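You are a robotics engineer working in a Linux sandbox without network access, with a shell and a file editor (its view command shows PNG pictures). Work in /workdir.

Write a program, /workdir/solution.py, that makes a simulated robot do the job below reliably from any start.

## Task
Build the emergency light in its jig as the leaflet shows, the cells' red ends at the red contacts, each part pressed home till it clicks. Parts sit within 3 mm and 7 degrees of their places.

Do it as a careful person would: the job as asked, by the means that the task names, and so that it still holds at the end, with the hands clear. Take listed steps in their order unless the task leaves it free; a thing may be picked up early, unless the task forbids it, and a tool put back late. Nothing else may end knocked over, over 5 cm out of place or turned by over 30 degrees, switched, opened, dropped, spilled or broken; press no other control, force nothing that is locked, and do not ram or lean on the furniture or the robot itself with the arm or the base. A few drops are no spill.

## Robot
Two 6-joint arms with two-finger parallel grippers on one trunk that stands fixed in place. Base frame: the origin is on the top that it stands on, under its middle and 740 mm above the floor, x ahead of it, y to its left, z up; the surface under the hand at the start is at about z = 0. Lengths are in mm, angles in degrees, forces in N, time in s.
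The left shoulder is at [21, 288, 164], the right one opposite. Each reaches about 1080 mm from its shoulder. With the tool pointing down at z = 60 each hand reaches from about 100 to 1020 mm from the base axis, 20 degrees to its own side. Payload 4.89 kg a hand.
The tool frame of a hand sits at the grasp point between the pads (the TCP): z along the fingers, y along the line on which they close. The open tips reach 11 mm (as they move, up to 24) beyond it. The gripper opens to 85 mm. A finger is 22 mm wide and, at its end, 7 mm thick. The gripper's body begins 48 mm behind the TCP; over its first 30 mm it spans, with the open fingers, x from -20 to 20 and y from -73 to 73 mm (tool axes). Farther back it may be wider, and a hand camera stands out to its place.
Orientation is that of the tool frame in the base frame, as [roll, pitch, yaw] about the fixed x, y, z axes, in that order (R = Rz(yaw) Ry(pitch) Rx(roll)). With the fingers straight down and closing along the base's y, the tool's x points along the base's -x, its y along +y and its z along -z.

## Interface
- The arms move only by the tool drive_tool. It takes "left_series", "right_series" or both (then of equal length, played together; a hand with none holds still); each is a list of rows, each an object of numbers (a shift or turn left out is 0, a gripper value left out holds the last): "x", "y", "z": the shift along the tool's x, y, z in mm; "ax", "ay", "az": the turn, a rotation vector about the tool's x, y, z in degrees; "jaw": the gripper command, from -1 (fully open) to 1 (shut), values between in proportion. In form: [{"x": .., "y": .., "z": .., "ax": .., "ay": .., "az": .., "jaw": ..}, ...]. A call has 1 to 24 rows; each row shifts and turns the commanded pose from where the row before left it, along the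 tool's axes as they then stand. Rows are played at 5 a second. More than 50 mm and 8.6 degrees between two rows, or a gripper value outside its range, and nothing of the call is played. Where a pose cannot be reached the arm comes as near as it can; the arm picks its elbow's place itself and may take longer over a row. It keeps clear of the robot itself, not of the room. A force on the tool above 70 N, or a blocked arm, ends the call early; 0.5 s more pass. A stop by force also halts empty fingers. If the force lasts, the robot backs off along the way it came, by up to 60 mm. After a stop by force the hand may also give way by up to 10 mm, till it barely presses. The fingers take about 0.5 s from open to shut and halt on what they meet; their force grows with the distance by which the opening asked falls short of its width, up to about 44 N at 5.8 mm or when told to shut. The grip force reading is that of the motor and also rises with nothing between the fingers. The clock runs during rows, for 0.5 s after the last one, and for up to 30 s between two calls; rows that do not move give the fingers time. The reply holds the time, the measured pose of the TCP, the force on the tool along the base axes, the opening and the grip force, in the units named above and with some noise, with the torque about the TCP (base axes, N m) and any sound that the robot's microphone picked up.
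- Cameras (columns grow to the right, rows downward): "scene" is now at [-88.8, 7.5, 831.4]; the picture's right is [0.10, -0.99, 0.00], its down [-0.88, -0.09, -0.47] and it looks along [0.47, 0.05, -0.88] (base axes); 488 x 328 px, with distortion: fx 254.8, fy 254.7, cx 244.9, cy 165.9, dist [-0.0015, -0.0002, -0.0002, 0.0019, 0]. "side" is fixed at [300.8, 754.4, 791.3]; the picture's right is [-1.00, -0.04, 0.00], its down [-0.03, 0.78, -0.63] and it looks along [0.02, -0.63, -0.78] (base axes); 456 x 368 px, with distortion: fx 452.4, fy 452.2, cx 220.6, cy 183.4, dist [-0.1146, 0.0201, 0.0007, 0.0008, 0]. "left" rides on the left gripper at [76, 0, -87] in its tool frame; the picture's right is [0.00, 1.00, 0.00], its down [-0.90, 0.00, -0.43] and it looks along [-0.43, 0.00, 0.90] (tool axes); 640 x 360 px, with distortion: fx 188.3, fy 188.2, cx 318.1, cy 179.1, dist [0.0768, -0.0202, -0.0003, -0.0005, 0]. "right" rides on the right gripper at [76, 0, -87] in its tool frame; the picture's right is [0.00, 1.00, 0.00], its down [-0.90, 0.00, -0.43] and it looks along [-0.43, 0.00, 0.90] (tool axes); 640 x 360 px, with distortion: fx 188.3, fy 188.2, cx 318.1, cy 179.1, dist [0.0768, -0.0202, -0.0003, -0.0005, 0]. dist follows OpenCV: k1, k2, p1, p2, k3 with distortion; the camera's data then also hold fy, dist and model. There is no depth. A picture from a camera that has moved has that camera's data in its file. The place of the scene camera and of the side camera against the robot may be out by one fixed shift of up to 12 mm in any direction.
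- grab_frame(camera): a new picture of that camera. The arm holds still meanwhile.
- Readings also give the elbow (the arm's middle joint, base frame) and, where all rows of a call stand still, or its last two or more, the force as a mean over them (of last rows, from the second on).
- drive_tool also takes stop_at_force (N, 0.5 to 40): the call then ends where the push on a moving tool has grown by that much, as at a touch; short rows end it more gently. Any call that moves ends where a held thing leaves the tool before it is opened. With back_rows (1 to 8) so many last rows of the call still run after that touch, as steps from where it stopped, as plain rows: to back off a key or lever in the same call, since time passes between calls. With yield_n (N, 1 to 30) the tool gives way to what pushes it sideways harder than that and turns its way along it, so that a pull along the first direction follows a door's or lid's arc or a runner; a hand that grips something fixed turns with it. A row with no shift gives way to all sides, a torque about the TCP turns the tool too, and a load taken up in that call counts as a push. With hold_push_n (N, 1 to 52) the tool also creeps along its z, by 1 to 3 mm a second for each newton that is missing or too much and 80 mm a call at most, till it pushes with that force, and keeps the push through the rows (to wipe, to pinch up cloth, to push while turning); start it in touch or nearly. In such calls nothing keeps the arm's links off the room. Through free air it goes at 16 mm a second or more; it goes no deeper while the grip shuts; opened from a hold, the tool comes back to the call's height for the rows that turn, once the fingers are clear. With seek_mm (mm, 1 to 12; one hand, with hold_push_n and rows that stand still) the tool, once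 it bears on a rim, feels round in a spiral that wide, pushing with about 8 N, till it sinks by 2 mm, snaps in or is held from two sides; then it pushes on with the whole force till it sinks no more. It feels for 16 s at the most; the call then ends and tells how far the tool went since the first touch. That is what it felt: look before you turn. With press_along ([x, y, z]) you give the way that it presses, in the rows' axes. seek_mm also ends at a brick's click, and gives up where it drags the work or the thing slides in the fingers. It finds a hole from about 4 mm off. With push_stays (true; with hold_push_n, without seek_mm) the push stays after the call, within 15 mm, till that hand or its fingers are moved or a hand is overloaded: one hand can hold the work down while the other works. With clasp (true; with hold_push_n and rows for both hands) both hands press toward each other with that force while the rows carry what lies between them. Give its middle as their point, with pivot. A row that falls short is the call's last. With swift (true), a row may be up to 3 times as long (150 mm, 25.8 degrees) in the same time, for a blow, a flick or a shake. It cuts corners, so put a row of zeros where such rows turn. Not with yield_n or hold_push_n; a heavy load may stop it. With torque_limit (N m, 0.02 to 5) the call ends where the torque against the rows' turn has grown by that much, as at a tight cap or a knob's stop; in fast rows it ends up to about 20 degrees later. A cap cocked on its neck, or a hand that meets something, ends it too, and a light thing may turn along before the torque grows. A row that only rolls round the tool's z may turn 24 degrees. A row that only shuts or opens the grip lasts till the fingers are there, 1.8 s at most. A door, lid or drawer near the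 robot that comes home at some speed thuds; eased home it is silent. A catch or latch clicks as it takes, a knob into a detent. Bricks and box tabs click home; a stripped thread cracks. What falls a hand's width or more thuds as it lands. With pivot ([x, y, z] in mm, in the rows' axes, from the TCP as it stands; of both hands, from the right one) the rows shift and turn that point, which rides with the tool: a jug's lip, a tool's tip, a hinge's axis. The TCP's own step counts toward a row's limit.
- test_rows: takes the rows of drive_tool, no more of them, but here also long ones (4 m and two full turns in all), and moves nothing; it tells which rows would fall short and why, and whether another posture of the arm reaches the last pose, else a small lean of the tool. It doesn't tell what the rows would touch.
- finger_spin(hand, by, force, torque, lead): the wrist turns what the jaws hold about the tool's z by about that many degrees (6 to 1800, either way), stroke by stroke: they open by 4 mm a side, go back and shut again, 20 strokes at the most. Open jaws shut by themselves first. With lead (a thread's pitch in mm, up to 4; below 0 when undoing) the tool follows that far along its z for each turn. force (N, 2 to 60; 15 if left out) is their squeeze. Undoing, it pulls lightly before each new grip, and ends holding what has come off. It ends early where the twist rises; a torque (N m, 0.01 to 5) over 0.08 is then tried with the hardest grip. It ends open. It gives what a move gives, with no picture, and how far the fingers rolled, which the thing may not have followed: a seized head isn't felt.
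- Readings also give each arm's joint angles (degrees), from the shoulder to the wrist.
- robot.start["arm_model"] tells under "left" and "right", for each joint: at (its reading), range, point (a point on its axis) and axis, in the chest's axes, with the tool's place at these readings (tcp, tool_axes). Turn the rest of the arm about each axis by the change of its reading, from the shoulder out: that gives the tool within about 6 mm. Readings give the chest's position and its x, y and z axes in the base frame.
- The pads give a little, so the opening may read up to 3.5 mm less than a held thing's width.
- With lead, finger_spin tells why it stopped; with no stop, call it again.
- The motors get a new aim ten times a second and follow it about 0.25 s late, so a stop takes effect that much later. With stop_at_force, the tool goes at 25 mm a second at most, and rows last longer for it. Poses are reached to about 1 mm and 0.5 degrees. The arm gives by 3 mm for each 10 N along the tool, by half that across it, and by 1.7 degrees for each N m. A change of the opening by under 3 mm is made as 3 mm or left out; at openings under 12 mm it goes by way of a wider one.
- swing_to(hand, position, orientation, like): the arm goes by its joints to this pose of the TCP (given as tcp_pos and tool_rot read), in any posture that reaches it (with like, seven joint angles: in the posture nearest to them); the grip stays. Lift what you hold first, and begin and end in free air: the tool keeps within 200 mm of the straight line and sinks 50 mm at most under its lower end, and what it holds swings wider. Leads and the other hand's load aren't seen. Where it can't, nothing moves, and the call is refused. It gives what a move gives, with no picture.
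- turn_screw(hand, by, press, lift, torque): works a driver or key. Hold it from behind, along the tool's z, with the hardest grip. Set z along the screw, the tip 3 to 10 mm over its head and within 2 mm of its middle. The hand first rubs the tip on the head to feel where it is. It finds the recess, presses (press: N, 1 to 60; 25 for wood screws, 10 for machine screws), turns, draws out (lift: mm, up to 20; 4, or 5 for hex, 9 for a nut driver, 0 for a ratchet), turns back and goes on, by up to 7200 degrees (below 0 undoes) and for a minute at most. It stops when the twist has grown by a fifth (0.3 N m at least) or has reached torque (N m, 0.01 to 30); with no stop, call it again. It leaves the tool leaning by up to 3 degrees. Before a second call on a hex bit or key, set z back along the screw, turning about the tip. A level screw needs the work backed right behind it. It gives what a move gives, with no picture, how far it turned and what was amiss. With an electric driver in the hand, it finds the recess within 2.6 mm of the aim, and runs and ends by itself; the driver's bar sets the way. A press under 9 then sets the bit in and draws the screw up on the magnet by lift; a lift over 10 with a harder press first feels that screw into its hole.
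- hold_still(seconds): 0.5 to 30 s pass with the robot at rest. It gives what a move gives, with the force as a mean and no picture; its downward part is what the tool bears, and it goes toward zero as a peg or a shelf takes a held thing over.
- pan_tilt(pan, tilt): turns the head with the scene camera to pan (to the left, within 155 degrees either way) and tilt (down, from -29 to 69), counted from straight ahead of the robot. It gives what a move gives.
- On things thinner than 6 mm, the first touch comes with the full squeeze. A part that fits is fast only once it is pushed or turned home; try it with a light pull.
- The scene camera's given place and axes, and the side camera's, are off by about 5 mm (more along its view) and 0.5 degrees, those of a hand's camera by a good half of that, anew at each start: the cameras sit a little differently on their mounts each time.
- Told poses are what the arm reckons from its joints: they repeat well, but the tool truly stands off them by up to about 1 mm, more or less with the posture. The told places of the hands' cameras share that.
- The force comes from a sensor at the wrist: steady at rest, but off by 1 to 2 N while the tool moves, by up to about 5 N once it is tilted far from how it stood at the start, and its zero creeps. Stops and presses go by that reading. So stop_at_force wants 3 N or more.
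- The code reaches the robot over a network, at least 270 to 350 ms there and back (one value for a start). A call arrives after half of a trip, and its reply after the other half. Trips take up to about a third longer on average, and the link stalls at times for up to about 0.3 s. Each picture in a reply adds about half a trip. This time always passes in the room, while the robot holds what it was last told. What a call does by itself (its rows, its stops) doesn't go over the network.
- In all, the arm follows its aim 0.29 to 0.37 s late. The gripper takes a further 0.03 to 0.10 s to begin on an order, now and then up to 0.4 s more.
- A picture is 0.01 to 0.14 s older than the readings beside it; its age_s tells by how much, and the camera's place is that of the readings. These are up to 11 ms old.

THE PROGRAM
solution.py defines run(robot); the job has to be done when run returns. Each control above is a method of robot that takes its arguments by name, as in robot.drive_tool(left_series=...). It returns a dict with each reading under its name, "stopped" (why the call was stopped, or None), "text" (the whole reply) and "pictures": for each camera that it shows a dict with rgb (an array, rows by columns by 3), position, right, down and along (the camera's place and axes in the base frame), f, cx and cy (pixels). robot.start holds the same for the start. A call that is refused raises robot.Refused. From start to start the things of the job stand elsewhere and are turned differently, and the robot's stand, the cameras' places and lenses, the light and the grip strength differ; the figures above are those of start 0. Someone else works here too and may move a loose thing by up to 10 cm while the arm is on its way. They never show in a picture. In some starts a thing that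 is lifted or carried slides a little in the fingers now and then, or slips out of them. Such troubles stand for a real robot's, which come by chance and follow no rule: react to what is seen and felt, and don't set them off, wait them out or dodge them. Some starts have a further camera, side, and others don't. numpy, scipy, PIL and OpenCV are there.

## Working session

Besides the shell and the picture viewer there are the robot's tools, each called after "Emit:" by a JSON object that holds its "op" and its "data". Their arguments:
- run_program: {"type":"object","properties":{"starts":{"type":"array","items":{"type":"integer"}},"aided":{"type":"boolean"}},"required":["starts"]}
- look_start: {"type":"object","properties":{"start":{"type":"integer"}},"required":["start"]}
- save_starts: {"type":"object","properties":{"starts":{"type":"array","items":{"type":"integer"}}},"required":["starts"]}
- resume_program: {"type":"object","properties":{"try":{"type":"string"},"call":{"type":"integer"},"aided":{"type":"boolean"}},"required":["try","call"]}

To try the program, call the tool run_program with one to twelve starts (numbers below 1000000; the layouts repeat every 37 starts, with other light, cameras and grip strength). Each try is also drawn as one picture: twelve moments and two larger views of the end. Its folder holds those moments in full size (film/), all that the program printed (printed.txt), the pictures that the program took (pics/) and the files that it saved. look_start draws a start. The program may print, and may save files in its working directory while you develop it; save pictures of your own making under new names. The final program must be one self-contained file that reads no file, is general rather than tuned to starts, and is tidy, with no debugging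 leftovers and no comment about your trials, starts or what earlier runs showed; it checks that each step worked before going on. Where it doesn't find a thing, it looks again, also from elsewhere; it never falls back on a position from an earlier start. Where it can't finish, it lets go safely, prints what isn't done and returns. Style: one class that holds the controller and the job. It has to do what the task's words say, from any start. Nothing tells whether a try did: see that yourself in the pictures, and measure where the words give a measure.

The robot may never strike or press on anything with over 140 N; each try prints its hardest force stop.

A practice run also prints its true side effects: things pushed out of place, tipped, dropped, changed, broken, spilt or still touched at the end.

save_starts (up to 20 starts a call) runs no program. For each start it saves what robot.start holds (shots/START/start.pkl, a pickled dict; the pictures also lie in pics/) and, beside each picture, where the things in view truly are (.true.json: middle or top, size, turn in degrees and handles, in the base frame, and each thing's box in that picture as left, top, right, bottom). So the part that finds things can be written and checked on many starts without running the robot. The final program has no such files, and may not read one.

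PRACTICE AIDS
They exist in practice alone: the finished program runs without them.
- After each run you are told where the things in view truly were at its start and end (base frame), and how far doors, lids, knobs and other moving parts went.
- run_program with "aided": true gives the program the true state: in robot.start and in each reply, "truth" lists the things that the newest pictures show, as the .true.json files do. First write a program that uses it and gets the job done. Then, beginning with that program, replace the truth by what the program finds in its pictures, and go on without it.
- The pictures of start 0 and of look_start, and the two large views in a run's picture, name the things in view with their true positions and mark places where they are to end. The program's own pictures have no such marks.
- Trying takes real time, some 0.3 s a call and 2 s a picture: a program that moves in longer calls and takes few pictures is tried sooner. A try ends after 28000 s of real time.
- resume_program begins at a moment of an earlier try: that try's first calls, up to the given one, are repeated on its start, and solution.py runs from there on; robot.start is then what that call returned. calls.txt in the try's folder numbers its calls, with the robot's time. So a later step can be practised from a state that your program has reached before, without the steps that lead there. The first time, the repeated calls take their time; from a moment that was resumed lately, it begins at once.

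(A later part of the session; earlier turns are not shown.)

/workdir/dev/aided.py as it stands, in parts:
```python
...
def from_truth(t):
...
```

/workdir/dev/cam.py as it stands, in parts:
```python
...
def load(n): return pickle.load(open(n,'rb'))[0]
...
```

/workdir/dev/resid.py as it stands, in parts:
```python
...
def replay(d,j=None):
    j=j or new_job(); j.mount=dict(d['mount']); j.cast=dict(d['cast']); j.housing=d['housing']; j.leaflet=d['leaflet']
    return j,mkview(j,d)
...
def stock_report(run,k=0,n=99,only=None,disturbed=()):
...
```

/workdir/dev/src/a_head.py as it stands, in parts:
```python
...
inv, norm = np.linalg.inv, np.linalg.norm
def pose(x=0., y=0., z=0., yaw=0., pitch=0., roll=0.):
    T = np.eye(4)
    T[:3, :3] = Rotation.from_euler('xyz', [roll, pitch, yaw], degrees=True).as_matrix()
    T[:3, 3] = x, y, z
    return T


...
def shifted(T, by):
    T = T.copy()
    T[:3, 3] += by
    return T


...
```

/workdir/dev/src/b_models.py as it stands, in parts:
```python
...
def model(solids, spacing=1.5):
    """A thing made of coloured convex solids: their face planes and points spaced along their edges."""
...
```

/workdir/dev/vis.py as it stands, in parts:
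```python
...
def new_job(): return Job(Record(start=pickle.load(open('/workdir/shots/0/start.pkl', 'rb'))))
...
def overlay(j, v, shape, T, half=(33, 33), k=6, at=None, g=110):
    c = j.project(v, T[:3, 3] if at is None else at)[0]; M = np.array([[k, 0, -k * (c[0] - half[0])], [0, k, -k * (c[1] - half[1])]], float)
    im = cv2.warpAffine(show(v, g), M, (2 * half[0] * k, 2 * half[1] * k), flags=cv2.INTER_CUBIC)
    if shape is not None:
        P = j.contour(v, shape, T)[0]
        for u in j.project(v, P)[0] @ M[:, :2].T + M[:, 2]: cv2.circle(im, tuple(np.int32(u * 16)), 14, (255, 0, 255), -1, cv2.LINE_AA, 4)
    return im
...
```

```bash
cd /workdir/dev; cat aided.py run_aided.py run_drops.py resid.py vis.py ed.py hl.sh lg.sh stats.py
```

```text
import pickle, time, traceback
def from_truth(t):
    n = t['name']; c = t['centre']; yaw = t['yaw']
    for key, name in [('grommet', 'grommet'), ('board', 'board'), ('red fuse', 'fuse'), ('terminal', 'terminal'), ('green cell', 'cell'), ('strip', 'strip'), ('cap', 'cap'), ('dome', 'dome'), ('cover', 'cover'), ('rest', 'rest'), ('stand', 'stand'), ('housing', 'housing'), ('leaflet', 'leaflet')]:
        if key in n: break
    else: return None, None
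    if name in ('housing', 'leaflet'): return name, pose(c[0], c[1], 0, yaw + 90)
    if name == 'grommet' and t['tilt'] > 45: return name, pose(c[0], c[1], c[2], yaw + 90) @ pose(roll=90)
    if name == 'fuse' and t['tilt'] > 45: return name, pose(c[0], c[1], c[2], yaw + 270) @ pose(roll=90)
    z = c[2] if abs(c[2] - KINDS[name].size[2] / 2) > 1 else KINDS[name].size[2] / 2
    return name, pose(c[0], c[1], z, yaw + 90)


class Aided(Job):
    last = prev = ''; n = 0; truth = []; tag = ''; about = None
    def note(s, *a):
        with open('log.txt', 'a') as f: print(f"{s.reading['clock']:6.1f}", *a, file=f)
    def drive(s, hand, rows, **o):
        ok = super().drive(hand, rows, **o); r = s.reading
        extra = [l for l in r['text'].split('\n') if not l.startswith(('left_', 'right_', 'chest', 'head', 'clock', 'left joints', 'right joints', 'hardest'))]
        s.note('   ', hand[0], len(rows), r[hand + '_tcp_pos'], r[hand + '_tool_rot'], 'F', r[hand + '_force'], 'w', r[hand + '_gripper_width'], *[e[:200] for e in extra])
        return ok
    def look(s, hand):
        grab = s.robot.grab_frame; got = []
        robot = s.robot; s.robot = Record(grab_frame=lambda **k: (got.append(grab(**k)), got[0])[1])
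        try: v = super().look(hand)
        finally: s.robot = robot
        r = got[0]; s.n += 1; s.truth = r.get('truth', [])
        names = [f.name for f in traceback.extract_stack()][::-1]
        tag = next(n for n in names[1:] if n not in ('aim', '<listcomp>', '<genexpr>', 'close_views', 'look'))
        pic = dict(r['pictures'][hand]); pic['png'] = cv2.imencode('.png', pic.pop('rgb'))[1]; thing = s.about
        load = s.load and dict(hand=s.load.hand, held=s.load.held, name=s.load.thing.name)
        pickle.dump(dict(pic=pic, truth=s.truth, hand=hand, tag=tag, tcp={k: s.tcp(k) for k in HANDS}, width={k: s.width(k) for k in HANDS}, base=s.base, load=load, disturbed=set(s.disturbed), assembly=s.assembly.solids, mount=dict(s.mount), cast=dict(s.cast), leaflet=s.leaflet,
                         thing=thing and (thing.name, thing.pose), things=[(t.name, t.pose, t.seated) for t in s.things], housing=s.housing), open(f'v{s.n:03d}_{tag}_{thing.name if thing else ""}.pkl', 'wb'))
        s.note('look', s.n, tag); return v
    def error(s, name, T):
        c = [(from_truth(t)[1], t) for t in s.truth if from_truth(t)[0] == name]
        if not c: return 'unknown'
        P, t = min(c, key=lambda c: norm(c[0][:3, 3] - T[:3, 3]))
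        a = np.degrees(np.arctan2(T[1, 0], T[0, 0]) - np.arctan2(P[1, 0], P[0, 0]))
        if name in ('grommet', 'fuse') and t['tilt'] > 45: a = np.degrees(np.arctan2(T[1, 2], T[0, 2]) - np.arctan2(P[1, 2], P[0, 2]))
        m = 360 if name in ('cell', 'grommet', 'fuse') and t['tilt'] > 45 or name == 'cell' else 180
        a = 0 if name in ('cap', 'dome') else (a + m / 2) % m - m / 2
        c = np.array(t['centre']) * (1, 1, name not in ('housing', 'leaflet'))
        return f"{np.round(T[:3, 3] - c, 1)} {a:.1f} tilt {t['tilt']}"
    def fit(s, *a, **k):
        f = super().fit(*a, **k); s.prev = s.last; s.last = f'sup {f.support:.2f} len {f.expected:.0f}'; return f
    def take_stock(s, views, ih):
        sure = super().take_stock(views, ih); s.note('STOCK', len(views), sure, [(t.name, np.round(t.pose[:3, 3]).astype(int).tolist()) for t in s.things if not t.seated]); return sure
    def overview(s):
        v = super().overview(); s.note('OVERVIEW', s.error('housing', s.housing), s.error('leaflet', s.leaflet)); return v
    def inspect(s, thing):
        s.about = thing
        try: super().inspect(thing)
        finally: s.note('INSPECT', thing.name, s.error(thing.name, thing.pose), s.last, 'flat' if thing.flat else 'FALLEN lean %.0f' % s.lean(KINDS[thing.name], thing.pose), np.round(thing.pose[:3, 3]))
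    def locate(s, thing, hand):
        try: super().locate(thing, hand)
        finally: s.note('LOCATE', thing.name, s.error(thing.name, thing.pose), s.last)
    def sight_load(s, seat=None):
        L = s.load; before = L.held; s.inhand = None; super().sight_load(seat); T = s.tcp(L.hand)
        s.note('LOAD', L.thing.name, 'before', s.error(L.thing.name, T @ before), 'after', s.error(L.thing.name, T @ L.held), s.inhand or s.prev + ' ' + s.last)
    def sight_housing(s, *a):
        s.inhand = s.last; super().sight_housing(*a); s.note('HOUSING', s.error('housing', s.housing), s.last)
    def confirm(s, thing, seat, hand):
        ok = super().confirm(thing, seat, hand); s.note('DONE', thing.name, ok, s.clicked, s.error(thing.name, s.housing @ seat), s.last); return ok
    def take(s, thing, plan):
        ok = super().take(thing, plan); s.note('TAKE', thing.name, plan.key, plan.final, round(plan.cost), ok); return ok
    def lower(s, *a):
        g = super().lower(*a); s.note('GAP', round(g, 1)); return g
    def seek(s, hand):
        super().seek(hand); s.note('SEEK')
    def install(s, thing, seat):
        super().install(thing, seat); s.note('HOME', thing.name, s.clicked)
    def recover(s):
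        s.note('STEP'); return super().recover()
    def set_aside(s):
        s.note('ASIDE', s.load.thing.name); return super().set_aside()
    def press(s, *a):
        r = super().press(*a); s.note('PRESS', r[0], round(r[1], 1), s.clicked); return r
    class Setback(Job.Setback):
        def __init__(s, text):
            super().__init__(text)
            with open('log.txt', 'a') as f: print('       SETBACK', text, file=f)


def run(robot):
    job = Aided(robot); job.run(); job.note('cpu', time.process_time())
class Drops(Aided):
    armed = None
    def __init__(s, robot):
        super().__init__(robot); s.rng = np.random.default_rng(int(robot.start['pictures']['left']['rgb'].sum()) + SEED); s.dropped = set()
    def carry(s, target, height):
        name, hand = s.load.thing.name, s.load.hand
        if s.armed == 'wait' and (s.over_housing(target) or s.rng.random() < .3):
            s.armed = 'hover' if s.rng.random() < .15 and s.over_housing(target) else 'way'
        r = super().carry(target, height)
        if s.armed == 'hover':
            s.armed = None; s.note('DROP hover', name); s.grip(hand, s.load.width + 10); s.grip(hand, 0); s.check_hold()
        return r
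    def drive(s, hand, rows, **o):
        if s.armed == 'way' and s.load and s.load.hand == hand and len(rows) > 2 and not o:
            s.armed = None; k = int(len(rows) * (1 - s.rng.random() ** 1.6 * .9)); k = min(max(k - 2, 0), len(rows) - 2); rows = [dict(r) for r in rows[:k + 2]]
            rows[k]['jaw'] = float(1 - min(85, s.load.width + 14) / 42.5); s.note('DROP way', s.load.thing.name, k)
            super().drive(hand, rows); super().drive(hand, [{'x': 0.}]); s.grip(hand, 0); return False
        return super().drive(hand, rows, **o)
    def step(s, name, seat):
        s.armed = 'wait' if name not in s.dropped and s.rng.random() < CHANCE.get(name, .5) else None
        if s.armed: s.dropped.add(name)
        try: super().step(name, seat)
        except s.Setback as e: print('SKIPPED', e); s.note('SKIPPED', name)


def run(robot):
    global ATTEMPTS
    ATTEMPTS = 4
    job = Drops(robot); job.run(); job.note('cpu', time.process_time())
exec(open('vis.py').read())
import collections
def truthpose(d,name,near):
    c=[from_truth(t)[1] for t in d['truth'] if from_truth(t)[0]==name]
    return min(c,key=lambda P:norm(P[:3,3]-near[:3,3])) if c else None
def resid(j,v,shape,T,acc,reach=3):
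    P,N,C,L=j.contour(v,shape,T)
    if not len(P): return
    off,st,gain=j.edges(v,P,N,C,reach); loc=apply(inv(T),P); n=N@T[:3,:3]
    for p,nn,c,o,s,g in zip(loc,n,C,off,st,gain):
        a=np.argmax(abs(nn))
        if abs(nn[a])>.85: acc[(int(c),'xyz'[a]+'-+'[int(nn[a]>0)],int(round(p[a]/3)*3))].append((o/norm(g),s,p[a]))
def report(acc):
    for k in sorted(acc):
        a=np.array(acc[k]); g=a[a[:,1]>.3]
        if len(a)>12: print('  ',k,len(a),'at %.1f'%a[:,2].mean(),'off %.2f sd %.2f'%(np.median(g[:,0]),g[:,0].std()) if len(g) else '', 'str %.2f'%a[:,1].mean())
def replay(d,j=None):
    j=j or new_job(); j.mount=dict(d['mount']); j.cast=dict(d['cast']); j.housing=d['housing']; j.leaflet=d['leaflet']
    return j,mkview(j,d)
np.set_printoptions(precision=2,suppress=True,linewidth=160)
def truemount(run,hand,names=('grommet','board','fuse','terminal','cell','cap','dome','stand','rest','strip')):
    j=new_job(); A=[];b=[]
    for f in sorted(glob.glob(f'/workdir/runs/{run}/v*.pkl')):
        if not any(k in f for k in('inspect','locate','look_round')): continue
        d=rec(f)
        if d['hand']!=hand: continue
        j,v=replay(d,j); last=d['mount'][hand]
        for t in d['truth']:
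            n,T=from_truth(t)
            if n not in names or T[2,3]>14 or (abs(T[0,3]-d['housing'][0,3])<40 and abs(T[1,3]-d['housing'][1,3])<170): continue
            if j.sharpness(v,T[None,:3,3]+UP*12)[0]<.45: continue
            if n=='cell': T[2,3]=13 if T[2,3]>10 else 7
            F=j.fit([v],KINDS[n].shape,T,(2,2,.01,.01,.01,3),(3,2,1.5,1.5))
            if F.support<.6: continue
            e=F.pose[:3,3]-T[:3,3]; q=v.pose[:3,:3].T@(T[:3,3]-v.pose[:3,3]); ray=(T[:3,3]+UP*4-v.pose[:3,3]); Pm=np.eye(3)-np.outer(ray/ray[2],UP)
            fq=v.pose[:3,:3].T@(T[:3,3]-v.tool[:3,3]-v.tool[:3,2]*5)
            J=np.c_[v.pose[:3,:3], v.pose[:3,:3]@np.array([np.cross(a,fq) for a in np.eye(3)]).T*np.pi/180, np.eye(3)]
            A.append((Pm@J)[:2]); b.append(e[:2])
    A=np.vstack(A); b=np.concatenate(b); pri=np.diag(.5/np.array([2,2,2,.5,.5,.5,1,1,1]))
    x=np.linalg.lstsq(np.vstack([A,pri]),np.r_[b,np.zeros(9)],rcond=None)[0]
    print(run,hand[0],len(b)//2,'shift',x[:3],'rot',x[3:6],'arm',x[6:],'rms %.2f -> %.2f'%(b.std(),(b-A@x).std()),'mount',last[:3,3])
def surveys(run):
    out=[]; cur=[]
    for f in sorted(glob.glob(f'/workdir/runs/{run}/v*.pkl')):
        if any(k in f for k in ('overview','survey','look_round')):
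            if 'overview' in f and cur and 'overview' not in cur[-1]: out.append(cur); cur=[]
            cur.append(f)
        elif cur: out.append(cur); cur=[]
    if cur: out.append(cur)
    return [c for c in out if len(c)>3]
def load_survey(run,k=0,n=99):
    ds=[rec(f) for f in surveys(run)[k][:n]]; j=new_job(); views=[]
    for d in ds:
        d['mount']=ds[-1]['mount']; d['cast']=ds[-1]['cast']; j,v=replay(d,j); views.append(v)
    truth={}
    for d in ds:
        for t in d['truth']: truth[t['name']+str(t['centre'])]=from_truth(t)
    j.things=[Record(name=a,pose=b,seated=True) for a,b,c in ds[-1]['things'] if c]
    return j,views,list(truth.values())
def stock_report(run,k=0,n=99,only=None,disturbed=()):
    j,views,truth=load_survey(run,k,n); ch=j.bench_chart(views); out=[]; j.disturbed=set(disturbed)
    for name,k in KINDS.items():
        want=k.count-sum(t.name==name for t in j.things)
        if not want: continue
        old=j.finds; got=[]
        j.finds=lambda *a:(got.extend(old(*a)),list(got))[1]
        fits=j.pick_out(ch,name,want); j.finds=old
        c=[P for n,P in truth if n==name]
        dist=lambda f:min([norm(P[:2,3]-f.pose[:2,3]) for P in c]+[999])
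        false=sorted([f for f in got if dist(f)>25 and c],key=lambda f:-f.merit)
        t=lambda f:'%d/%d'%(f.merit*100,f.support*100)
        bad=len(fits)<want or any(dist(f)>8 and c or f.merit<.95 for f in fits) or false and false[0].merit>min([f.merit for f in fits]+[9])-.15
        if bad or not only: out.append(name[:5]+' '+','.join(t(f)+('!%d@%d,%d'%(dist(f),*f.pose[:2,3]) if dist(f)>6 and c else '') for f in fits)+(' MISSING' if len(fits)<want else '')+(f' (x{t(false[0])})' if false else ''))
    print(run,len(views),' '.join(out)); return j,ch
import pickle, glob, sys, time
exec(''.join(open(f'/workdir/dev/src/{n}.py').read() + '\n' for n in ['a_head', 'b_models', 'b_kinds', 'c_motion', 'd_vision', 'd_find', 'e_plan', 'e_watch', 'f_job']))
import cam
from ds import rec, recs
exec(open('/workdir/dev/aided.py').read().split('class Aided')[0])
def set_state(j, d):
    j.reading = {}
    for h in HANDS:
        T = d['tcp'][h]; j.reading[h + '_tcp_pos'] = T[:3, 3]; j.reading[h + '_tool_rot'] = list(Rotation.from_matrix(T[:3, :3]).as_euler('xyz', degrees=True)); j.reading[h + '_gripper_width'] = d['width'][h]
    j.base = d['base']
def new_job(): return Job(Record(start=pickle.load(open('/workdir/shots/0/start.pkl', 'rb'))))
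def mkview(j, d): set_state(j, d); return j.view(d['hand'], d['pic'])
def job_for(run):
    j = new_job()
    for d in recs(run + '/v00[12]*'): j.calibrate(mkview(j, d))
    j.housing = recs(run + '/v003*')[0]['housing']; return j
def euler(T): return np.round(np.r_[T[:3, 3], Rotation.from_matrix(T[:3, :3]).as_euler('xyz', degrees=True)[::-1]], 2)
def show(v, g=110): return np.clip(v.rgb * g, 0, 255).astype(np.uint8)
def overlay(j, v, shape, T, half=(33, 33), k=6, at=None, g=110):
    c = j.project(v, T[:3, 3] if at is None else at)[0]; M = np.array([[k, 0, -k * (c[0] - half[0])], [0, k, -k * (c[1] - half[1])]], float)
    im = cv2.warpAffine(show(v, g), M, (2 * half[0] * k, 2 * half[1] * k), flags=cv2.INTER_CUBIC)
    if shape is not None:
        P = j.contour(v, shape, T)[0]
        for u in j.project(v, P)[0] @ M[:, :2].T + M[:, 2]: cv2.circle(im, tuple(np.int32(u * 16)), 14, (255, 0, 255), -1, cv2.LINE_AA, 4)
    return im
def ortho(j, v, T, half, res=.15, z=0, g=110):
    a, b = np.arange(half[0], -half[0], -res), np.arange(half[1], -half[1], -res); U, V = np.meshgrid(a, b, indexing='ij')
    m = j.project(v, apply(T, np.dstack([U, V, 0 * U + z])))[0].astype(np.float32); im = cv2.remap(show(v, g), m[..., 0], m[..., 1], cv2.INTER_CUBIC)
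    for x in range(-160, 161, 5):
        r = int(round((half[0] - x) / res)); c = int(round((half[1] - x) / res)); L = 10 if x % 10 == 0 else 5
        if 0 <= r < len(a): im[r, :L] = im[r, -L:] = (255, 255, 0) if x else (255, 0, 0)
        if 0 <= c < len(b): im[:L, c] = im[-L:, c] = (255, 255, 0) if x else (255, 0, 0)
    return im
def edit(p, *pairs):
    s=open('/workdir/dev/src/'+p).read()
    for a,b in pairs:
        assert s.count(a)==1,(p,a,s.count(a))
        s=s.replace(a,b)
    open('/workdir/dev/src/'+p,'w').write(s)
def cut(p,a,b,new):
    s=open('/workdir/dev/src/'+p).read(); i=s.index(a); k=s.index(b,i+1) if b else len(s)
    open('/workdir/dev/src/'+p,'w').write(s[:i]+new+s[k:])
#!/bin/bash
# hl.sh run from to : high-level log lines between two clock times
awk -v a=${2:-0} -v b=${3:-99999} '{ if ($1+0>0) t=$1+0; if (t>=a && t<=b) print }' /workdir/runs/$1/log.txt | grep -E "${P:-DROP|SETBACK|INSPECT|TAKE|ASIDE|PRESS|HOME|SKIPPED|GAP|SEEK|LOCATE|DONE}" | sed -e 's/  */ /g' | cut -c1-${W:-150}
#!/bin/bash
# lg.sh run pattern before after
grep -E "$2" -B${3:-0} -A${4:-0} -m${5:-1} /workdir/runs/$1/log.txt | sed -e 's/stopped in row \([0-9]*\) ([a-z]* hand): the force on the tool changed.*/TOUCH/' -e 's/stopped in row.*it sank and bears.*/SANK/' -e 's/the [a-z]* tool went since the first touch:/went/' | cut -c1-${W:-170}
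import re,glob,sys,collections,numpy as np
np.set_printoptions(precision=1,suppress=True,linewidth=170)
S=collections.defaultdict(list); G=collections.defaultdict(list)
num=lambda t:[float(x) for x in t.split()]
for f in sorted(glob.glob(f'/workdir/runs/{sys.argv[1]}*/log.txt')):
    run=f.split('/')[-2]; cur=None
    for l in open(f):
        w=l.split()
        if len(w)<3 and 'SEEK' not in l: continue
        m=re.findall(r'\[([-\d. ]+)\] (-?[\d.]+)',l)
        if w[1] in('INSPECT','LOCATE') and m: S[w[1],w[2]].append(num(m[0][0])+[float(m[0][1])])
        if w[1]=='HOUSING' and m: S['HOUSING',''].append(num(m[0][0])+[float(m[0][1])]); cur=[]
        if w[1]=='LOAD' and len(m)==2:
            b,a=num(m[0][0]),num(m[1][0]); S['LOADb',w[2]].append(b+[0]); S['LOADa',w[2]].append(a+[0])
            if max(map(abs,b))>2.5 or max(map(abs,a))>2.5: print(run,l[:150].strip())
            if cur==[]: cur=['']; G[w[2]].append(cur)
            else: cur=None
        if w[1]=='GAP' and cur: cur[0]+=('' if cur[0]=='' else '>')+w[2]
        if w[1]=='SEEK' and cur: cur[0]+='s'
        if w[1]=='STEP': cur=None
if len(sys.argv)>2:
  for k in sorted(S):
    a=np.array(S[k]); print(*k,len(a),'mean',a.mean(0),'sd',a.std(0),'max',abs(a).max(0))
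for k in G: print(k,' '.join(c[0] for c in G[k]))
```

```bash
cd /workdir/dev; export OMP_NUM_THREADS=1; ls /workdir/runs | tr '\n' ' '; cat > /tmp/x.py <<'EOF'
exec(open('resid.py').read())
import os
runs=sorted(os.path.basename(p) for p in glob.glob('/workdir/runs/0[12][9345]_*') if os.path.basename(p)[:3] in ('019','024','025'))
for run in runs[int(os.environ['K'])::2]:
    try:
        t=time.time(); stock_report(run,0,only=1); sys.stdout.flush()
    except Exception as e: print(run,'ERR',repr(e))
EOF
(K=0 python3 - < /tmp/x.py > /tmp/o0.txt 2>&1 &  K=1 python3 - < /tmp/x.py > /tmp/o1.txt 2>&1; wait); cat /tmp/o0.txt /tmp/o1.txt | cut -c1-200
```

```text
002_start1 004_start0 005_start0 006_start0 007_start0 008_start0 009_start0 010_start0 011_start0 012_start0 013_start0 014_start0 015_start0 016_start1 016_start2 016_start3 016_start4 017_start0 017_start25 017_start32 017_start6 018_start0 018_start25 018_start6 019_start0 019_start1 019_start2 019_start3 020_start0 021_start0 022_start0 023_start0 024_start1 024_start2 024_start3 024_start4 024_start5 024_start6 024_start7 024_start8 025_start10 025_start11 025_start12 025_start13 025_start14 025_start9 019_start0 12 
019_start2 6 
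024_start1 15 
024_start3 8 
024_start5 8 
024_start7 15 
025_start10 7 
025_start12 8 
025_start14 14 
019_start1 6 
019_start3 14 
024_start2 15 
024_start4 15 
024_start6 13 rest 100/41!24@286,-307 (x21/9)
024_start8 8 
025_start11 8 
025_start13 7 termi 92/60 (x31/8)
025_start9 8 
```

```bash
cd /workdir/dev; for r in 9 10 11 12 13 14; do echo "== $r"; P='INSPECT (dome|cap|cover|strip)|DROP (way|hover) (dome|cap|cover|strip)|SKIPPED' W=110 ./hl.sh 025_start$r | grep -v 'tilt 0.0 sup.* flat' | grep -v 'tilt 0 sup.* flat'; done
```

```text
== 9
1039.6 SKIPPED grommet
1838.0 DROP way cap 10
1928.2 INSPECT cap [-0.3 -0. 1.6] 0.0 tilt 90 sup 0.75 len 207 FALLEN lean 85 [ 467. -190. 8.]
2034.2 DROP way dome 19
2138.0 INSPECT dome [ 0.5 -1.4 7.8] 0.0 tilt 180 sup 0.82 len 428 FALLEN lean 18 [188. -4. 15.]
2231.1 INSPECT dome [-1. 0.2 1. ] 0.0 tilt 180 sup 0.82 len 435 FALLEN lean 173 [168. 30. 8.]
2289.5 INSPECT dome [-0.1 -1.2 8.1] 0.0 tilt 180 sup 0.87 len 385 FALLEN lean 17 [156. 1. 15.]
2528.4 INSPECT dome [-0.1 -0.1 8. ] 0.0 tilt 180 sup 0.82 len 431 FALLEN lean 17 [260. 31. 15.]
2587.7 INSPECT dome unknown sup 0.90 len 446 FALLEN lean 167 [201. 65. 10.]
2631.5 INSPECT dome [ 0.2 -0.3 6.2] 0.0 tilt 180 sup 0.87 len 398 FALLEN lean 6 [185. 33. 13.]
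2888.2 INSPECT dome [-0.8 -0. 2.6] 0.0 tilt 180 sup 0.91 len 449 FALLEN lean 170 [230. 59. 10.]
2931.6 INSPECT dome unknown sup 0.85 len 394 FALLEN lean 4 [212. 32. 13.]
2967.2 INSPECT dome unknown sup 0.89 len 448 FALLEN lean 166 [228. 55. 9.]
3010.8 INSPECT dome [-0.7 -0.9 8.8] 0.0 tilt 180 sup 0.85 len 392 FALLEN lean 20 [213. 31. 16.]
3123.1 INSPECT dome [-0.7 -0. 2.2] 0.0 tilt 180 sup 0.92 len 449 FALLEN lean 168 [168. 61. 9.]
3165.4 INSPECT dome [0.1 0.2 0.3] 0.0 tilt 180 sup 0.85 len 410 FALLEN lean 174 [180. 40. 7.]
3292.8 INSPECT dome [-0.9 0.2 3.2] 0.0 tilt 180 sup 0.90 len 453 FALLEN lean 165 [244. 88. 10.]
3335.2 INSPECT dome [ -3.4 1.3 -29.3] 0.0 tilt 79 sup 0.56 len 82 FALLEN lean 67 [230. 90. 17.]
3340.2 SKIPPED dome
== 10
1248.2 DROP way cap 2
1455.3 DROP way dome 7
1624.2 DROP way cover 5
1767.5 INSPECT cover [ 0. -0.3 0.9] -0.5 tilt 22 sup 0.29 len 3077 FALLEN lean 22 [427. 146. 29.]
1941.2 INSPECT cover [ 0.4 -1.1 1.3] -0.3 tilt 11 sup 0.26 len 4769 FALLEN lean 11 [428. 144. 24.]
2107.9 INSPECT cover [-0.6 -1.1 1.3] -0.6 tilt 11 sup 0.25 len 4705 FALLEN lean 11 [427. 144. 24.]
2123.4 SKIPPED cover
== 11
1106.3 DROP hover dome
1240.5 INSPECT dome [ 79.8 -0.2 -24.8] 0.0 tilt 0 sup 0.12 len 400 FALLEN lean 80 [430. 90. 17.]
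1401.4 INSPECT dome [ 80.7 -16.6 -27.4] 0.0 tilt 0 sup 0.13 len 399 FALLEN lean 79 [431. 73. 15.]
1567.3 INSPECT dome [ 80.5 7.9 -27.8] 0.0 tilt 0 sup 0.10 len 419 FALLEN lean 79 [431. 98. 14.]
1567.3 SKIPPED dome
1684.9 INSPECT dome [ 78.6 25.5 -22.9] 0.0 tilt 0 sup 0.12 len 379 FALLEN lean 77 [429. 116. 19.]
1840.9 INSPECT dome [ 80. -9.1 -25.4] 0.0 tilt 0 sup 0.12 len 391 FALLEN lean 80 [430. 81. 17.]
2138.8 INSPECT dome [ 79.6 1.2 -24.2] 0.0 tilt 0 sup 0.12 len 390 FALLEN lean 80 [430. 91. 18.]
2138.8 SKIPPED dome
2327.7 DROP way cover 8
2492.3 INSPECT cover [ 32. -91.3 1.4] -0.5 tilt 22 sup 0.19 len 4291 FALLEN lean 22 [462. 57. 29.]
2654.6 INSPECT cover [-1.4 1. 1.2] 0.5 tilt 23 sup 0.26 len 5028 FALLEN lean 22 [432. 149. 29.]
== 12
2213.4 DROP way cover 5
2337.6 INSPECT cover [-1.6 -0.2 -6.4] -1.5 tilt 22 sup 0.24 len 4440 FALLEN lean 12 [414. -43. 22.]
2500.1 INSPECT cover [161.4 -35.6 -11. ] -1.4 tilt 22 sup 0.39 len 2379 flat [575. -81. 17.]
2637.4 INSPECT cover [161.5 -31.3 -11. ] -1.4 tilt 22 sup 0.40 len 2318 flat [576. -76. 17.]
2637.4 SKIPPED cover
== 13
1303.1 DROP way cap 12
1387.5 INSPECT cap [-0.5 0.6 1. ] 0.0 tilt 90 sup 0.71 len 207 FALLEN lean 89 [153. 161. 7.]
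1489.2 DROP way dome 5
1591.4 INSPECT dome [0.3 0.1 9.3] 0.0 tilt 180 sup 0.76 len 449 FALLEN lean 20 [269. 25. 16.]
1766.8 INSPECT dome [ 0.6 -0.6 8. ] 0.0 tilt 180 sup 0.79 len 440 FALLEN lean 14 [198. -2. 15.]
1831.0 INSPECT dome unknown sup 0.78 len 446 FALLEN lean 165 [203. -2. 10.]
1898.9 INSPECT dome unknown sup 0.78 len 406 FALLEN lean 172 [236. 24. 9.]
1960.0 INSPECT dome unknown sup 0.81 len 410 FALLEN lean 161 [226. 51. 10.]
2016.4 INSPECT dome [0.4 0.4 9.2] 0.0 tilt 180 sup 0.91 len 420 FALLEN lean 19 [247. 89. 16.]
2234.1 INSPECT dome [-1.4 -0.2 9.2] 0.0 tilt 180 sup 0.89 len 429 FALLEN lean 18 [231. 155. 16.]
2301.6 INSPECT dome [-1.5 -0.5 9.1] 0.0 tilt 180 sup 0.86 len 445 FALLEN lean 18 [227. 180. 16.]
2416.3 INSPECT dome unknown sup 0.84 len 448 FALLEN lean 19 [226. 211. 16.]
2561.2 INSPECT dome [-0.9 0.9 9.6] 0.0 tilt 180 sup 0.80 len 450 FALLEN lean 19 [274. 227. 17.]
2584.4 SKIPPED dome
== 14
 644.0 SKIPPED grommet
2153.4 SKIPPED cell
2251.5 DROP way strip 4
2358.5 INSPECT strip [ 0.1 0.2 -0.4] 0.3 tilt 16 sup 0.84 len 3835 FALLEN lean 17 [278. 66. 11.]
2508.8 INSPECT strip [-0. 0.4 -0.6] 0.3 tilt 16 sup 0.34 len 4021 FALLEN lean 17 [278. 66. 10.]
2661.2 INSPECT strip [ 0.1 0.2 -0.1] 0.3 tilt 16 sup 0.72 len 3858 FALLEN lean 16 [278. 66. 11.]
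2661.2 SKIPPED strip
3109.4 INSPECT cap [ 0.1 -0. -0.2] 0.0 tilt 0 sup 0.29 len 192 FALLEN lean 6 [350. 26. 16.]
3298.6 INSPECT cap [-0.1 -0.5 0.5] 0.0 tilt 0 sup 0.28 len 194 FALLEN lean 3 [349. 26. 16.]
3337.7 SKIPPED cap
3444.4 DROP way dome 16
3568.3 INSPECT dome [ 0.2 -0.1 0.5] 0.0 tilt 180 sup 0.83 len 435 FALLEN lean 179 [201. 14. 7.]
3613.6 INSPECT dome unknown sup 0.87 len 418 FALLEN lean 174 [174. 93. 7.]
3662.5 INSPECT dome [ 1.1 -0. 1.8] 0.0 tilt 180 sup 0.90 len 416 FALLEN lean 165 [163. 111. 9.]
3711.9 INSPECT dome [-1. 0.7 8.5] 0.0 tilt 180 sup 0.88 len 416 FALLEN lean 18 [164. 125. 15.]
3747.6 INSPECT dome [-1. -0.2 8.5] 0.0 tilt 180 sup 0.89 len 441 FALLEN lean 19 [170. 124. 16.]
3833.6 INSPECT dome [0.7 0. 6.7] 0.0 tilt 180 sup 0.84 len 438 FALLEN lean 1 [166. 30. 14.]
4010.3 INSPECT dome [ 0.1 -0.2 0.6] 0.0 tilt 180 sup 0.80 len 438 FALLEN lean 179 [170. 29. 8.]
4077.9 INSPECT dome unknown sup 0.86 len 408 FALLEN lean 19 [158. 61. 16.]
4350.8 INSPECT dome [0.2 0.1 1.3] 0.0 tilt 90 sup 0.42 len 402 FALLEN lean 88 [238. -26. 16.]
4406.9 INSPECT dome [-0.3 0.2 1.1] 0.0 tilt 90 sup 0.42 len 386 FALLEN lean 87 [169. -1. 16.]
4518.5 SKIPPED dome
4619.9 INSPECT dome [ 0.1 0.1 -5.3] 0.0 tilt 1 sup 0.94 len 455 FALLEN lean 180 [350. 91. 29.]
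4671.1 INSPECT dome unknown sup 0.90 len 409 FALLEN lean 14 [195. 50. 15.]
5011.5 INSPECT dome [ 1.8 12.4 4.5] 0.0 tilt 95 sup 0.19 len 421 flat [352. -50. 24.]
5201.0 SKIPPED dome
5347.0 DROP way cover 1
```

```bash
cd /workdir/dev; W=170 P='.' ./hl.sh 025_start14 4078 4520 | grep -v look | cut -c1-170 | grep -E "TAKE|ASIDE|LOAD|GAP|INSPECT|SETBACK|LOCATE" ; for r in 9 13 14; do P='LOAD dome' W=150 ./hl.sh 025_start$r | sed -e 's/before.*after//' | awk '{printf "%s ", $(NF-8)}' ; echo; done
```

```text
4089.9 LOCATE dome unknown sup 0.88 len 510
4097.7 TAKE dome ('right', 5, 0, 1) False 9 True
4097.7 ASIDE dome
4101.1 LOAD dome before [-1.6 -1.7 10. ] 0.0 tilt 159 after [-1.9 -1.9 9.8] 0.0 tilt 159 sup 0.88 len 510 sup 0.76 len 81
4105.3 GAP 11.2
4109.5 LOAD dome before [-2. -2.2 9.8] 0.0 tilt 160 after [-2.2 -2.3 9.6] 0.0 tilt 160 sup 0.76 len 81 sup 0.78 len 82
4113.7 GAP 10.9
4118.4 LOAD dome before [-0.8 -2.7 8.7] 0.0 tilt 161 after [-0.8 -2. 8.9] 0.0 tilt 161 sup 0.78 len 82 sup 0.75 len 84
4122.5 GAP 10.9
4128.2 LOAD dome before [ 1.5 -1.7 9. ] 0.0 tilt 161 after [ 1.4 -1.5 8.9] 0.0 tilt 161 sup 0.75 len 84 sup 0.54 len 75
4132.4 GAP 10.7
4138.0 LOAD dome before [-0.7 -2.1 9.5] 0.0 tilt 161 after [-0.7 -2.4 9.3] 0.0 tilt 161 sup 0.54 len 75 sup 0.77 len 78
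4142.2 GAP 10.6
4148.6 LOAD dome before [ 2.5 -0.6 8.7] 0.0 tilt 161 after [ 2.4 -0.5 8.6] 0.0 tilt 161 sup 0.77 len 78 sup 0.68 len 76
4152.8 GAP 10.4
4160.0 LOAD dome before [-2. -1.3 9.1] 0.0 tilt 162 after [-1.9 -0.6 9.3] 0.0 tilt 162 sup 0.68 len 76 sup 0.79 len 79
4164.1 GAP 10.4
4168.3 LOAD dome before [-1.2 -1.1 9.4] 0.0 tilt 162 after [-1.4 -1.2 9.2] 0.0 tilt 162 sup 0.79 len 79 sup 0.82 len 74
4172.5 GAP 9.9
4177.3 LOAD dome before [-1. -1.9 8.7] 0.0 tilt 162 after [-1. -1.9 8.6] 0.0 tilt 162 sup 0.82 len 74 sup 0.69 len 76
4181.4 GAP 10.2
4186.1 LOAD dome before [-1.7 -0.7 8.6] 0.0 tilt 162 after [-1.6 -0.5 8.6] 0.0 tilt 162 sup 0.69 len 76 sup 0.76 len 76
4190.4 GAP 10.1
 SETBACK the right hand was stopped on its way
4350.8 INSPECT dome [0.2 0.1 1.3] 0.0 tilt 90 sup 0.42 len 402 FALLEN lean 88 [238. -26. 16.]
4357.1 LOCATE dome [0.2 0.1 1.1] 0.0 tilt 90 sup 0.85 len 458
4364.1 TAKE dome ('right', 17, 0, 1) False 6 True
4364.1 ASIDE dome
4368.5 LOAD dome before [0. 0.6 0.9] 0.0 tilt 90 after [0. 0.6 0.9] 0.0 tilt 90 sup 0.85 len 458 sup 0.38 len 36
4373.2 GAP -0.2
4406.9 INSPECT dome [-0.3 0.2 1.1] 0.0 tilt 90 sup 0.42 len 386 FALLEN lean 87 [169. -1. 16.]
4419.4 LOCATE dome [-0.5 0.5 1.8] 0.0 tilt 90 sup 0.87 len 456
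4427.1 TAKE dome ('right', 7, 20, 1) False 18 True
4427.1 ASIDE dome
4431.3 LOAD dome before [-0.1 -0. 1. ] 0.0 tilt 28 after [-0.4 0.6 1.8] 0.0 tilt 28 sup 0.87 len 456 sup 0.43 len 72
4436.0 GAP 2.7
4470.4 INSPECT dome [ 0.3 -0.3 0. ] 0.0 tilt 0 sup 0.87 len 400 flat [169. -6. 7.]
4474.6 LOCATE dome [ 0.3 -0.4 0. ] 0.0 tilt 0 sup 0.89 len 507
4481.6 TAKE dome ('left', 180, 120) True 1 True
4485.1 LOAD dome before [0.5 0.5 0.3] 0.0 tilt 0 after [0.9 0.5 0.5] 0.0 tilt 0 sup 0.73 len 93
4489.8 GAP -3.7
4509.2 GAP -3.5
 SETBACK the dome is not home
 SETBACK the dome could not be fitted
163 163 164 164 78 162 163 164 165 165 166 166 167 167 168 169 170 171 171 172 172 173 173 173 174 162 162 162 80 176 0 1. 80 179 79 160 162 162 164 166 170 171 173 99 78 79 
160 160 161 162 163 164 164 164 165 165 165 166 80 82 77 163 163 164 164 164 165 165 164 165 165 166 161 162 162 162 163 164 165 165 167 160 164 164 165 166 166 167 168 169 0.5 
78 78 78 164 160 161 162 162 163 179 77 159 160 161 161 161 161 162 162 162 162 90 28 0.5 111 165 166 166 0. -0.1 
```

```bash
cd /workdir/dev; export OMP_NUM_THREADS=1; cat >> resid.py <<'EOF'
def inspections(run):
    out=[]; cur=[]
    for f in sorted(glob.glob(f'/workdir/runs/{run}/v*.pkl'))+['_']:
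        if '_inspect_' in f and (not cur or cur[-1].split('_')[-1]==f.split('_')[-1]): cur.append(f)
        else:
            if cur: out.append(cur)
            cur=[f] if '_inspect_' in f else []
    return out
def load_inspection(files):
    ds=[rec(f) for f in files]; j=new_job(); views=[]
    for d in ds: j,v=replay(d,j); views.append(v)
    d=ds[0]; j.assembly=model(d['assembly'],2.5); j.disturbed=d['disturbed']
    j.things=[Record(name=a,pose=b,seated=c,flat=True,failed=set(),attempts=0) for a,b,c in d['things']]
    thing=next(t for t in j.things if t.name==d['thing'][0] and np.allclose(t.pose,d['thing'][1]))
    c=[t for d in ds for t in d['truth'] if from_truth(t)[0]==thing.name]
    t=min(c,key=lambda t:norm(np.array(t['centre'][:2])-thing.pose[:2,3])) if c else None
    return j,views,thing,t
EOF
cat > /tmp/x.py <<'EOF'
exec(open('resid.py').read())
S=[]
for s in range(9,15):
    run=f'025_start{s}'
    for g in inspections(run):
        d=rec(g[0])
        if d['thing'][0] not in d['disturbed']: continue
        c=[t for f in g for t in rec(f)['truth'] if from_truth(t)[0]==d['thing'][0]]
        t=min(c,key=lambda t:norm(np.array(t['centre'][:2])-d['thing'][1][:2,3])) if c else None
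        S.append(g); print(len(S)-1,s,len(g),d['thing'][0][:4],t and [int(v) for v in t['centre']],t and int(t['tilt']),int(norm(np.array(t['centre'][:2])-d['thing'][1][:2,3])) if t else '',end=' | ')
pickle.dump(S,open('/tmp/insp.pkl','wb')); print(); print(t)
EOF
python3 - < /tmp/x.py | sed -e 's/, /,/g'
```

```text
0 9 5 grom [260,-91,6] 90 1 | 1 9 4 grom [230,-30,15] 90 0 | 2 9 4 grom [231,-31,15] 90 0 | 3 9 4 grom [230,-30,15] 90 0 | 4 9 4 grom [223,-33,13] 76 7 | 5 9 4 grom [229,-32,15] 89 1 | 6 9 5 grom [349,228,15] 0 26 | 7 9 4 grom [349,228,15] 0 28 | 8 9 4 boar [424,112,9] 180 3 | 9 9 4 boar [338,311,9] 0 20 | 10 9 4 term [395,300,9] 0 1 | 11 9 4 cell [277,-201,7] 4 1 | 12 9 4 cell [501,-198,7] 0 0 | 13 9 4 cap [467,-190,6] 90 0 | 14 9 4 cap [467,-207,7] 0 4 | 15 9 4 dome [187,-3,7] 180 5 | 16 9 4 dome [169,30,7] 180 1 | 17 9 4 dome [156,2,7] 180 31 | 18 9 4 dome [260,31,7] 180 1 | 19 9 4 dome None None  | 20 9 4 dome [185,33,7] 180 30 | 21 9 4 dome [131,-145,7] 0 0 | 22 9 4 dome [171,-120,7] 0 0 | 23 9 4 dome [231,59,7] 180 1 | 24 9 4 dome None None  | 25 9 4 dome None None  | 26 9 4 dome [214,32,7] 180 32 | 27 9 4 dome [169,61,7] 180 1 | 28 9 4 dome [180,40,7] 180 28 | 29 9 4 dome [245,88,7] 180 0 | 30 9 5 cove [479,69,17] 0 3 | 31 10 4 boar [350,125,22] 2 0 | 32 10 4 boar [170,91,9] 0 0 | 33 10 4 fuse None None  | 34 10 4 fuse [328,481,6] 90 7 | 35 10 4 fuse [440,360,6] 90 0 | 36 10 4 term [170,180,9] 0 1 | 37 10 4 cell [391,-119,7] 59 0 | 38 10 4 cell [471,-119,7] 56 0 | 39 10 4 cell [385,-217,13] 7 4 | 40 10 4 cell [402,-372,7] 0 0 | 41 10 4 cell [470,-297,7] 34 3 | 42 10 4 cap [284,-153,7] 0 2 | 43 10 4 dome [252,-10,7] 0 1 | 44 10 5 cove [427,146,28] 22 112 | 45 10 5 cove [428,145,23] 11 104 | 46 10 5 cove [428,145,23] 11 106 | 47 11 4 grom [366,208,10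] 90 1 | 48 11 4 grom [231,89,10] 90 1 | 49 11 5 grom [229,86,6] 90 3 | 50 11 5 grom [230,89,6] 90 0 | 51 11 5 grom [345,417,6] 90 2 | 52 11 4 boar [151,188,9] 0 0 | 53 11 4 boar [231,120,9] 0 1 | 54 11 4 cell [477,-205,7] 53 1 | 55 11 4 dome [350,90,42] 0 69 | 56 11 4 dome [350,90,42] 0 65 | 57 11 4 dome [350,90,42] 0 76 | 58 11 4 dome [350,90,42] 0 85 | 59 11 4 dome [350,90,42] 0 66 | 60 11 4 dome [350,90,42] 0 75 | 61 11 4 dome [350,90,42] 0 70 | 62 11 5 cove [430,148,28] 22 144 | 63 11 5 cove [433,148,28] 23 113 | 64 11 5 cove [457,156,17] 0 1 | 65 11 5 cove [181,32,17] 0 57 | 66 12 5 grom [295,118,6] 90 0 | 67 12 5 grom [348,150,6] 90 1 | 68 12 5 grom [242,179,6] 90 0 | 69 12 5 grom [259,150,6] 90 0 | 70 12 5 grom [240,118,6] 90 0 | 71 12 4 boar [350,-58,18] 0 2 | 72 12 4 fuse [438,145,6] 90 0 | 73 12 4 fuse [354,-19,13] 104 5 | 74 12 4 fuse [202,59,6] 90 2 | 75 12 4 fuse [227,129,6] 90 0 | 76 12 4 fuse [230,120,6] 90 0 | 77 12 4 term [261,194,9] 0 0 | 78 12 4 term [271,193,9] 0 0 | 79 12 4 dome [185,-296,7] 0 0 | 80 12 4 dome [230,-180,7] 0 0 | 81 12 5 cove [416,-43,28] 22 76 | 82 12 5 cove [414,-45,28] 22 6 | 83 12 5 cove [414,-45,28] 22 6 | 84 13 5 grom [209,25,10] 90 1 | 85 13 5 grom [213,25,10] 90 1 | 86 13 4 grom [203,1,10] 90 3 | 87 13 5 grom [198,1,6] 90 2 | 88 13 4 boar [351,92,18] 0 0 | 89 13 4 fuse [420,433,6] 90 2 | 90 13 4 cell [350,4,20] 15 0 | 91 13 4 cell [495,-229,7] 0 2 | 92 13 4 cap [153,160,6] 90 2 | 93 13 4 cap [171,146,7] 0 3 | 94 13 4 dome [269,25,7] 180 1 | 95 13 4 dome [197,-1,7] 180 3 | 96 13 4 dome None None  | 97 13 4 dome None None  | 98 13 4 dome None None  | 99 13 4 dome [247,89,7] 180 34 | 100 13 4 dome [232,155,7] 180 3 | 101 13 4 dome [229,181,7] 180 1 | 102 13 4 dome None None  | 103 13 4 dome [275,226,7] 180 2 | 104 13 4 dome [362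,-323,7] 0 2 | 105 14 4 grom [367,-100,14] 56 0 | 106 14 4 grom [367,-100,14] 62 0 | 107 14 4 grom [367,-100,14] 62 0 | 108 14 4 cell [362,-62,21] 33 0 | 109 14 4 cell [231,-180,7] 34 0 | 110 14 4 cell [434,-408,7] 0 0 | 111 14 4 cell [441,-387,7] 34 3 | 112 14 4 cell [440,-390,7] 34 0 | 113 14 4 cell [441,-390,7] 34 0 | 114 14 4 cell [440,-391,7] 34 0 | 115 14 4 cell [439,-391,7] 34 0 | 116 14 4 cell [439,-390,7] 34 0 | 117 14 4 cell [441,-391,7] 34 1 | 118 14 4 cell [443,-386,7] 61 3 | 119 14 4 cell [440,-388,7] 74 1 | 120 14 4 cell [439,-392,7] 62 2 | 121 14 4 cell [441,-387,7] 88 2 | 122 14 4 cell [440,-390,7] 90 0 | 123 14 4 cell [438,-392,7] 71 2 | 124 14 4 cell [438,-392,7] 62 2 | 125 14 4 cell [441,-387,7] 89 2 | 126 14 4 cell [439,-392,7] 71 2 | 127 14 4 cell [439,-390,7] 67 1 | 128 14 4 cell [441,-386,7] 101 3 | 129 14 4 cell [440,-391,7] 101 0 | 130 14 5 stri [278,66,11] 16 1 | 131 14 5 stri [278,66,11] 16 0 | 132 14 5 stri [278,66,11] 16 0 | 133 14 4 cap [233,431,7] 0 0 | 134 14 4 cap [170,179,7] 0 0 | 135 14 4 cap [350,26,16] 0 0 | 136 14 4 cap [349,26,16] 0 0 | 137 14 4 dome [201,14,7] 180 0 | 138 14 4 dome None None  | 139 14 4 dome [162,111,7] 180 22 | 140 14 4 dome [165,124,7] 180 34 | 141 14 4 dome [171,124,7] 180 4 | 142 14 4 dome [165,30,7] 180 5 | 143 14 4 dome [170,29,7] 180 5 | 144 14 4 dome None None  | 145 14 4 dome [238,-26,15] 90 1 | 146 14 4 dome [169,-1,15] 90 1 | 147 14 4 dome [169,-6,7] 0 6 | 148 14 4 dome [350,91,34] 1 1 | 149 14 4 dome None None  | 150 14 4 dome [160,150,7] 0 1 | 151 14 4 dome [350,-62,19] 95 12 | 152 14 4 dome [218,-314,7] 0 1 | 153 14 5 cove [474,20,17] 0 1 | 
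{'name': 'clear cover','centre': [474.0,20.0,17.0],'size': [320.0,74.0,34.0],'yaw': -91.0,'tilt': 0,'foot_top_z': [0.0,35.0]}
```

```bash
cd /workdir/dev; export OMP_NUM_THREADS=1; cat > /tmp/x.py <<'EOF'
exec(open('resid.py').read())
S=pickle.load(open('/tmp/insp.pkl','rb'))
rows=[]
for k,T0 in ((16,pose(roll=180)),(145,None),(13,None),(147,pose())):
    j,views,thing,t=load_inspection(S[k]); T=shifted(T0 if T0 is not None else np.eye(4),t['centre'])
    rows.append(np.hstack([overlay(j,v,None,T,(26,26),5) for v in views[:4]]))
cv2.imwrite('/workdir/pics/a.png',np.vstack(rows)[...,::-1])
EOF
python3 - < /tmp/x.py
```

```text
(no output)
```

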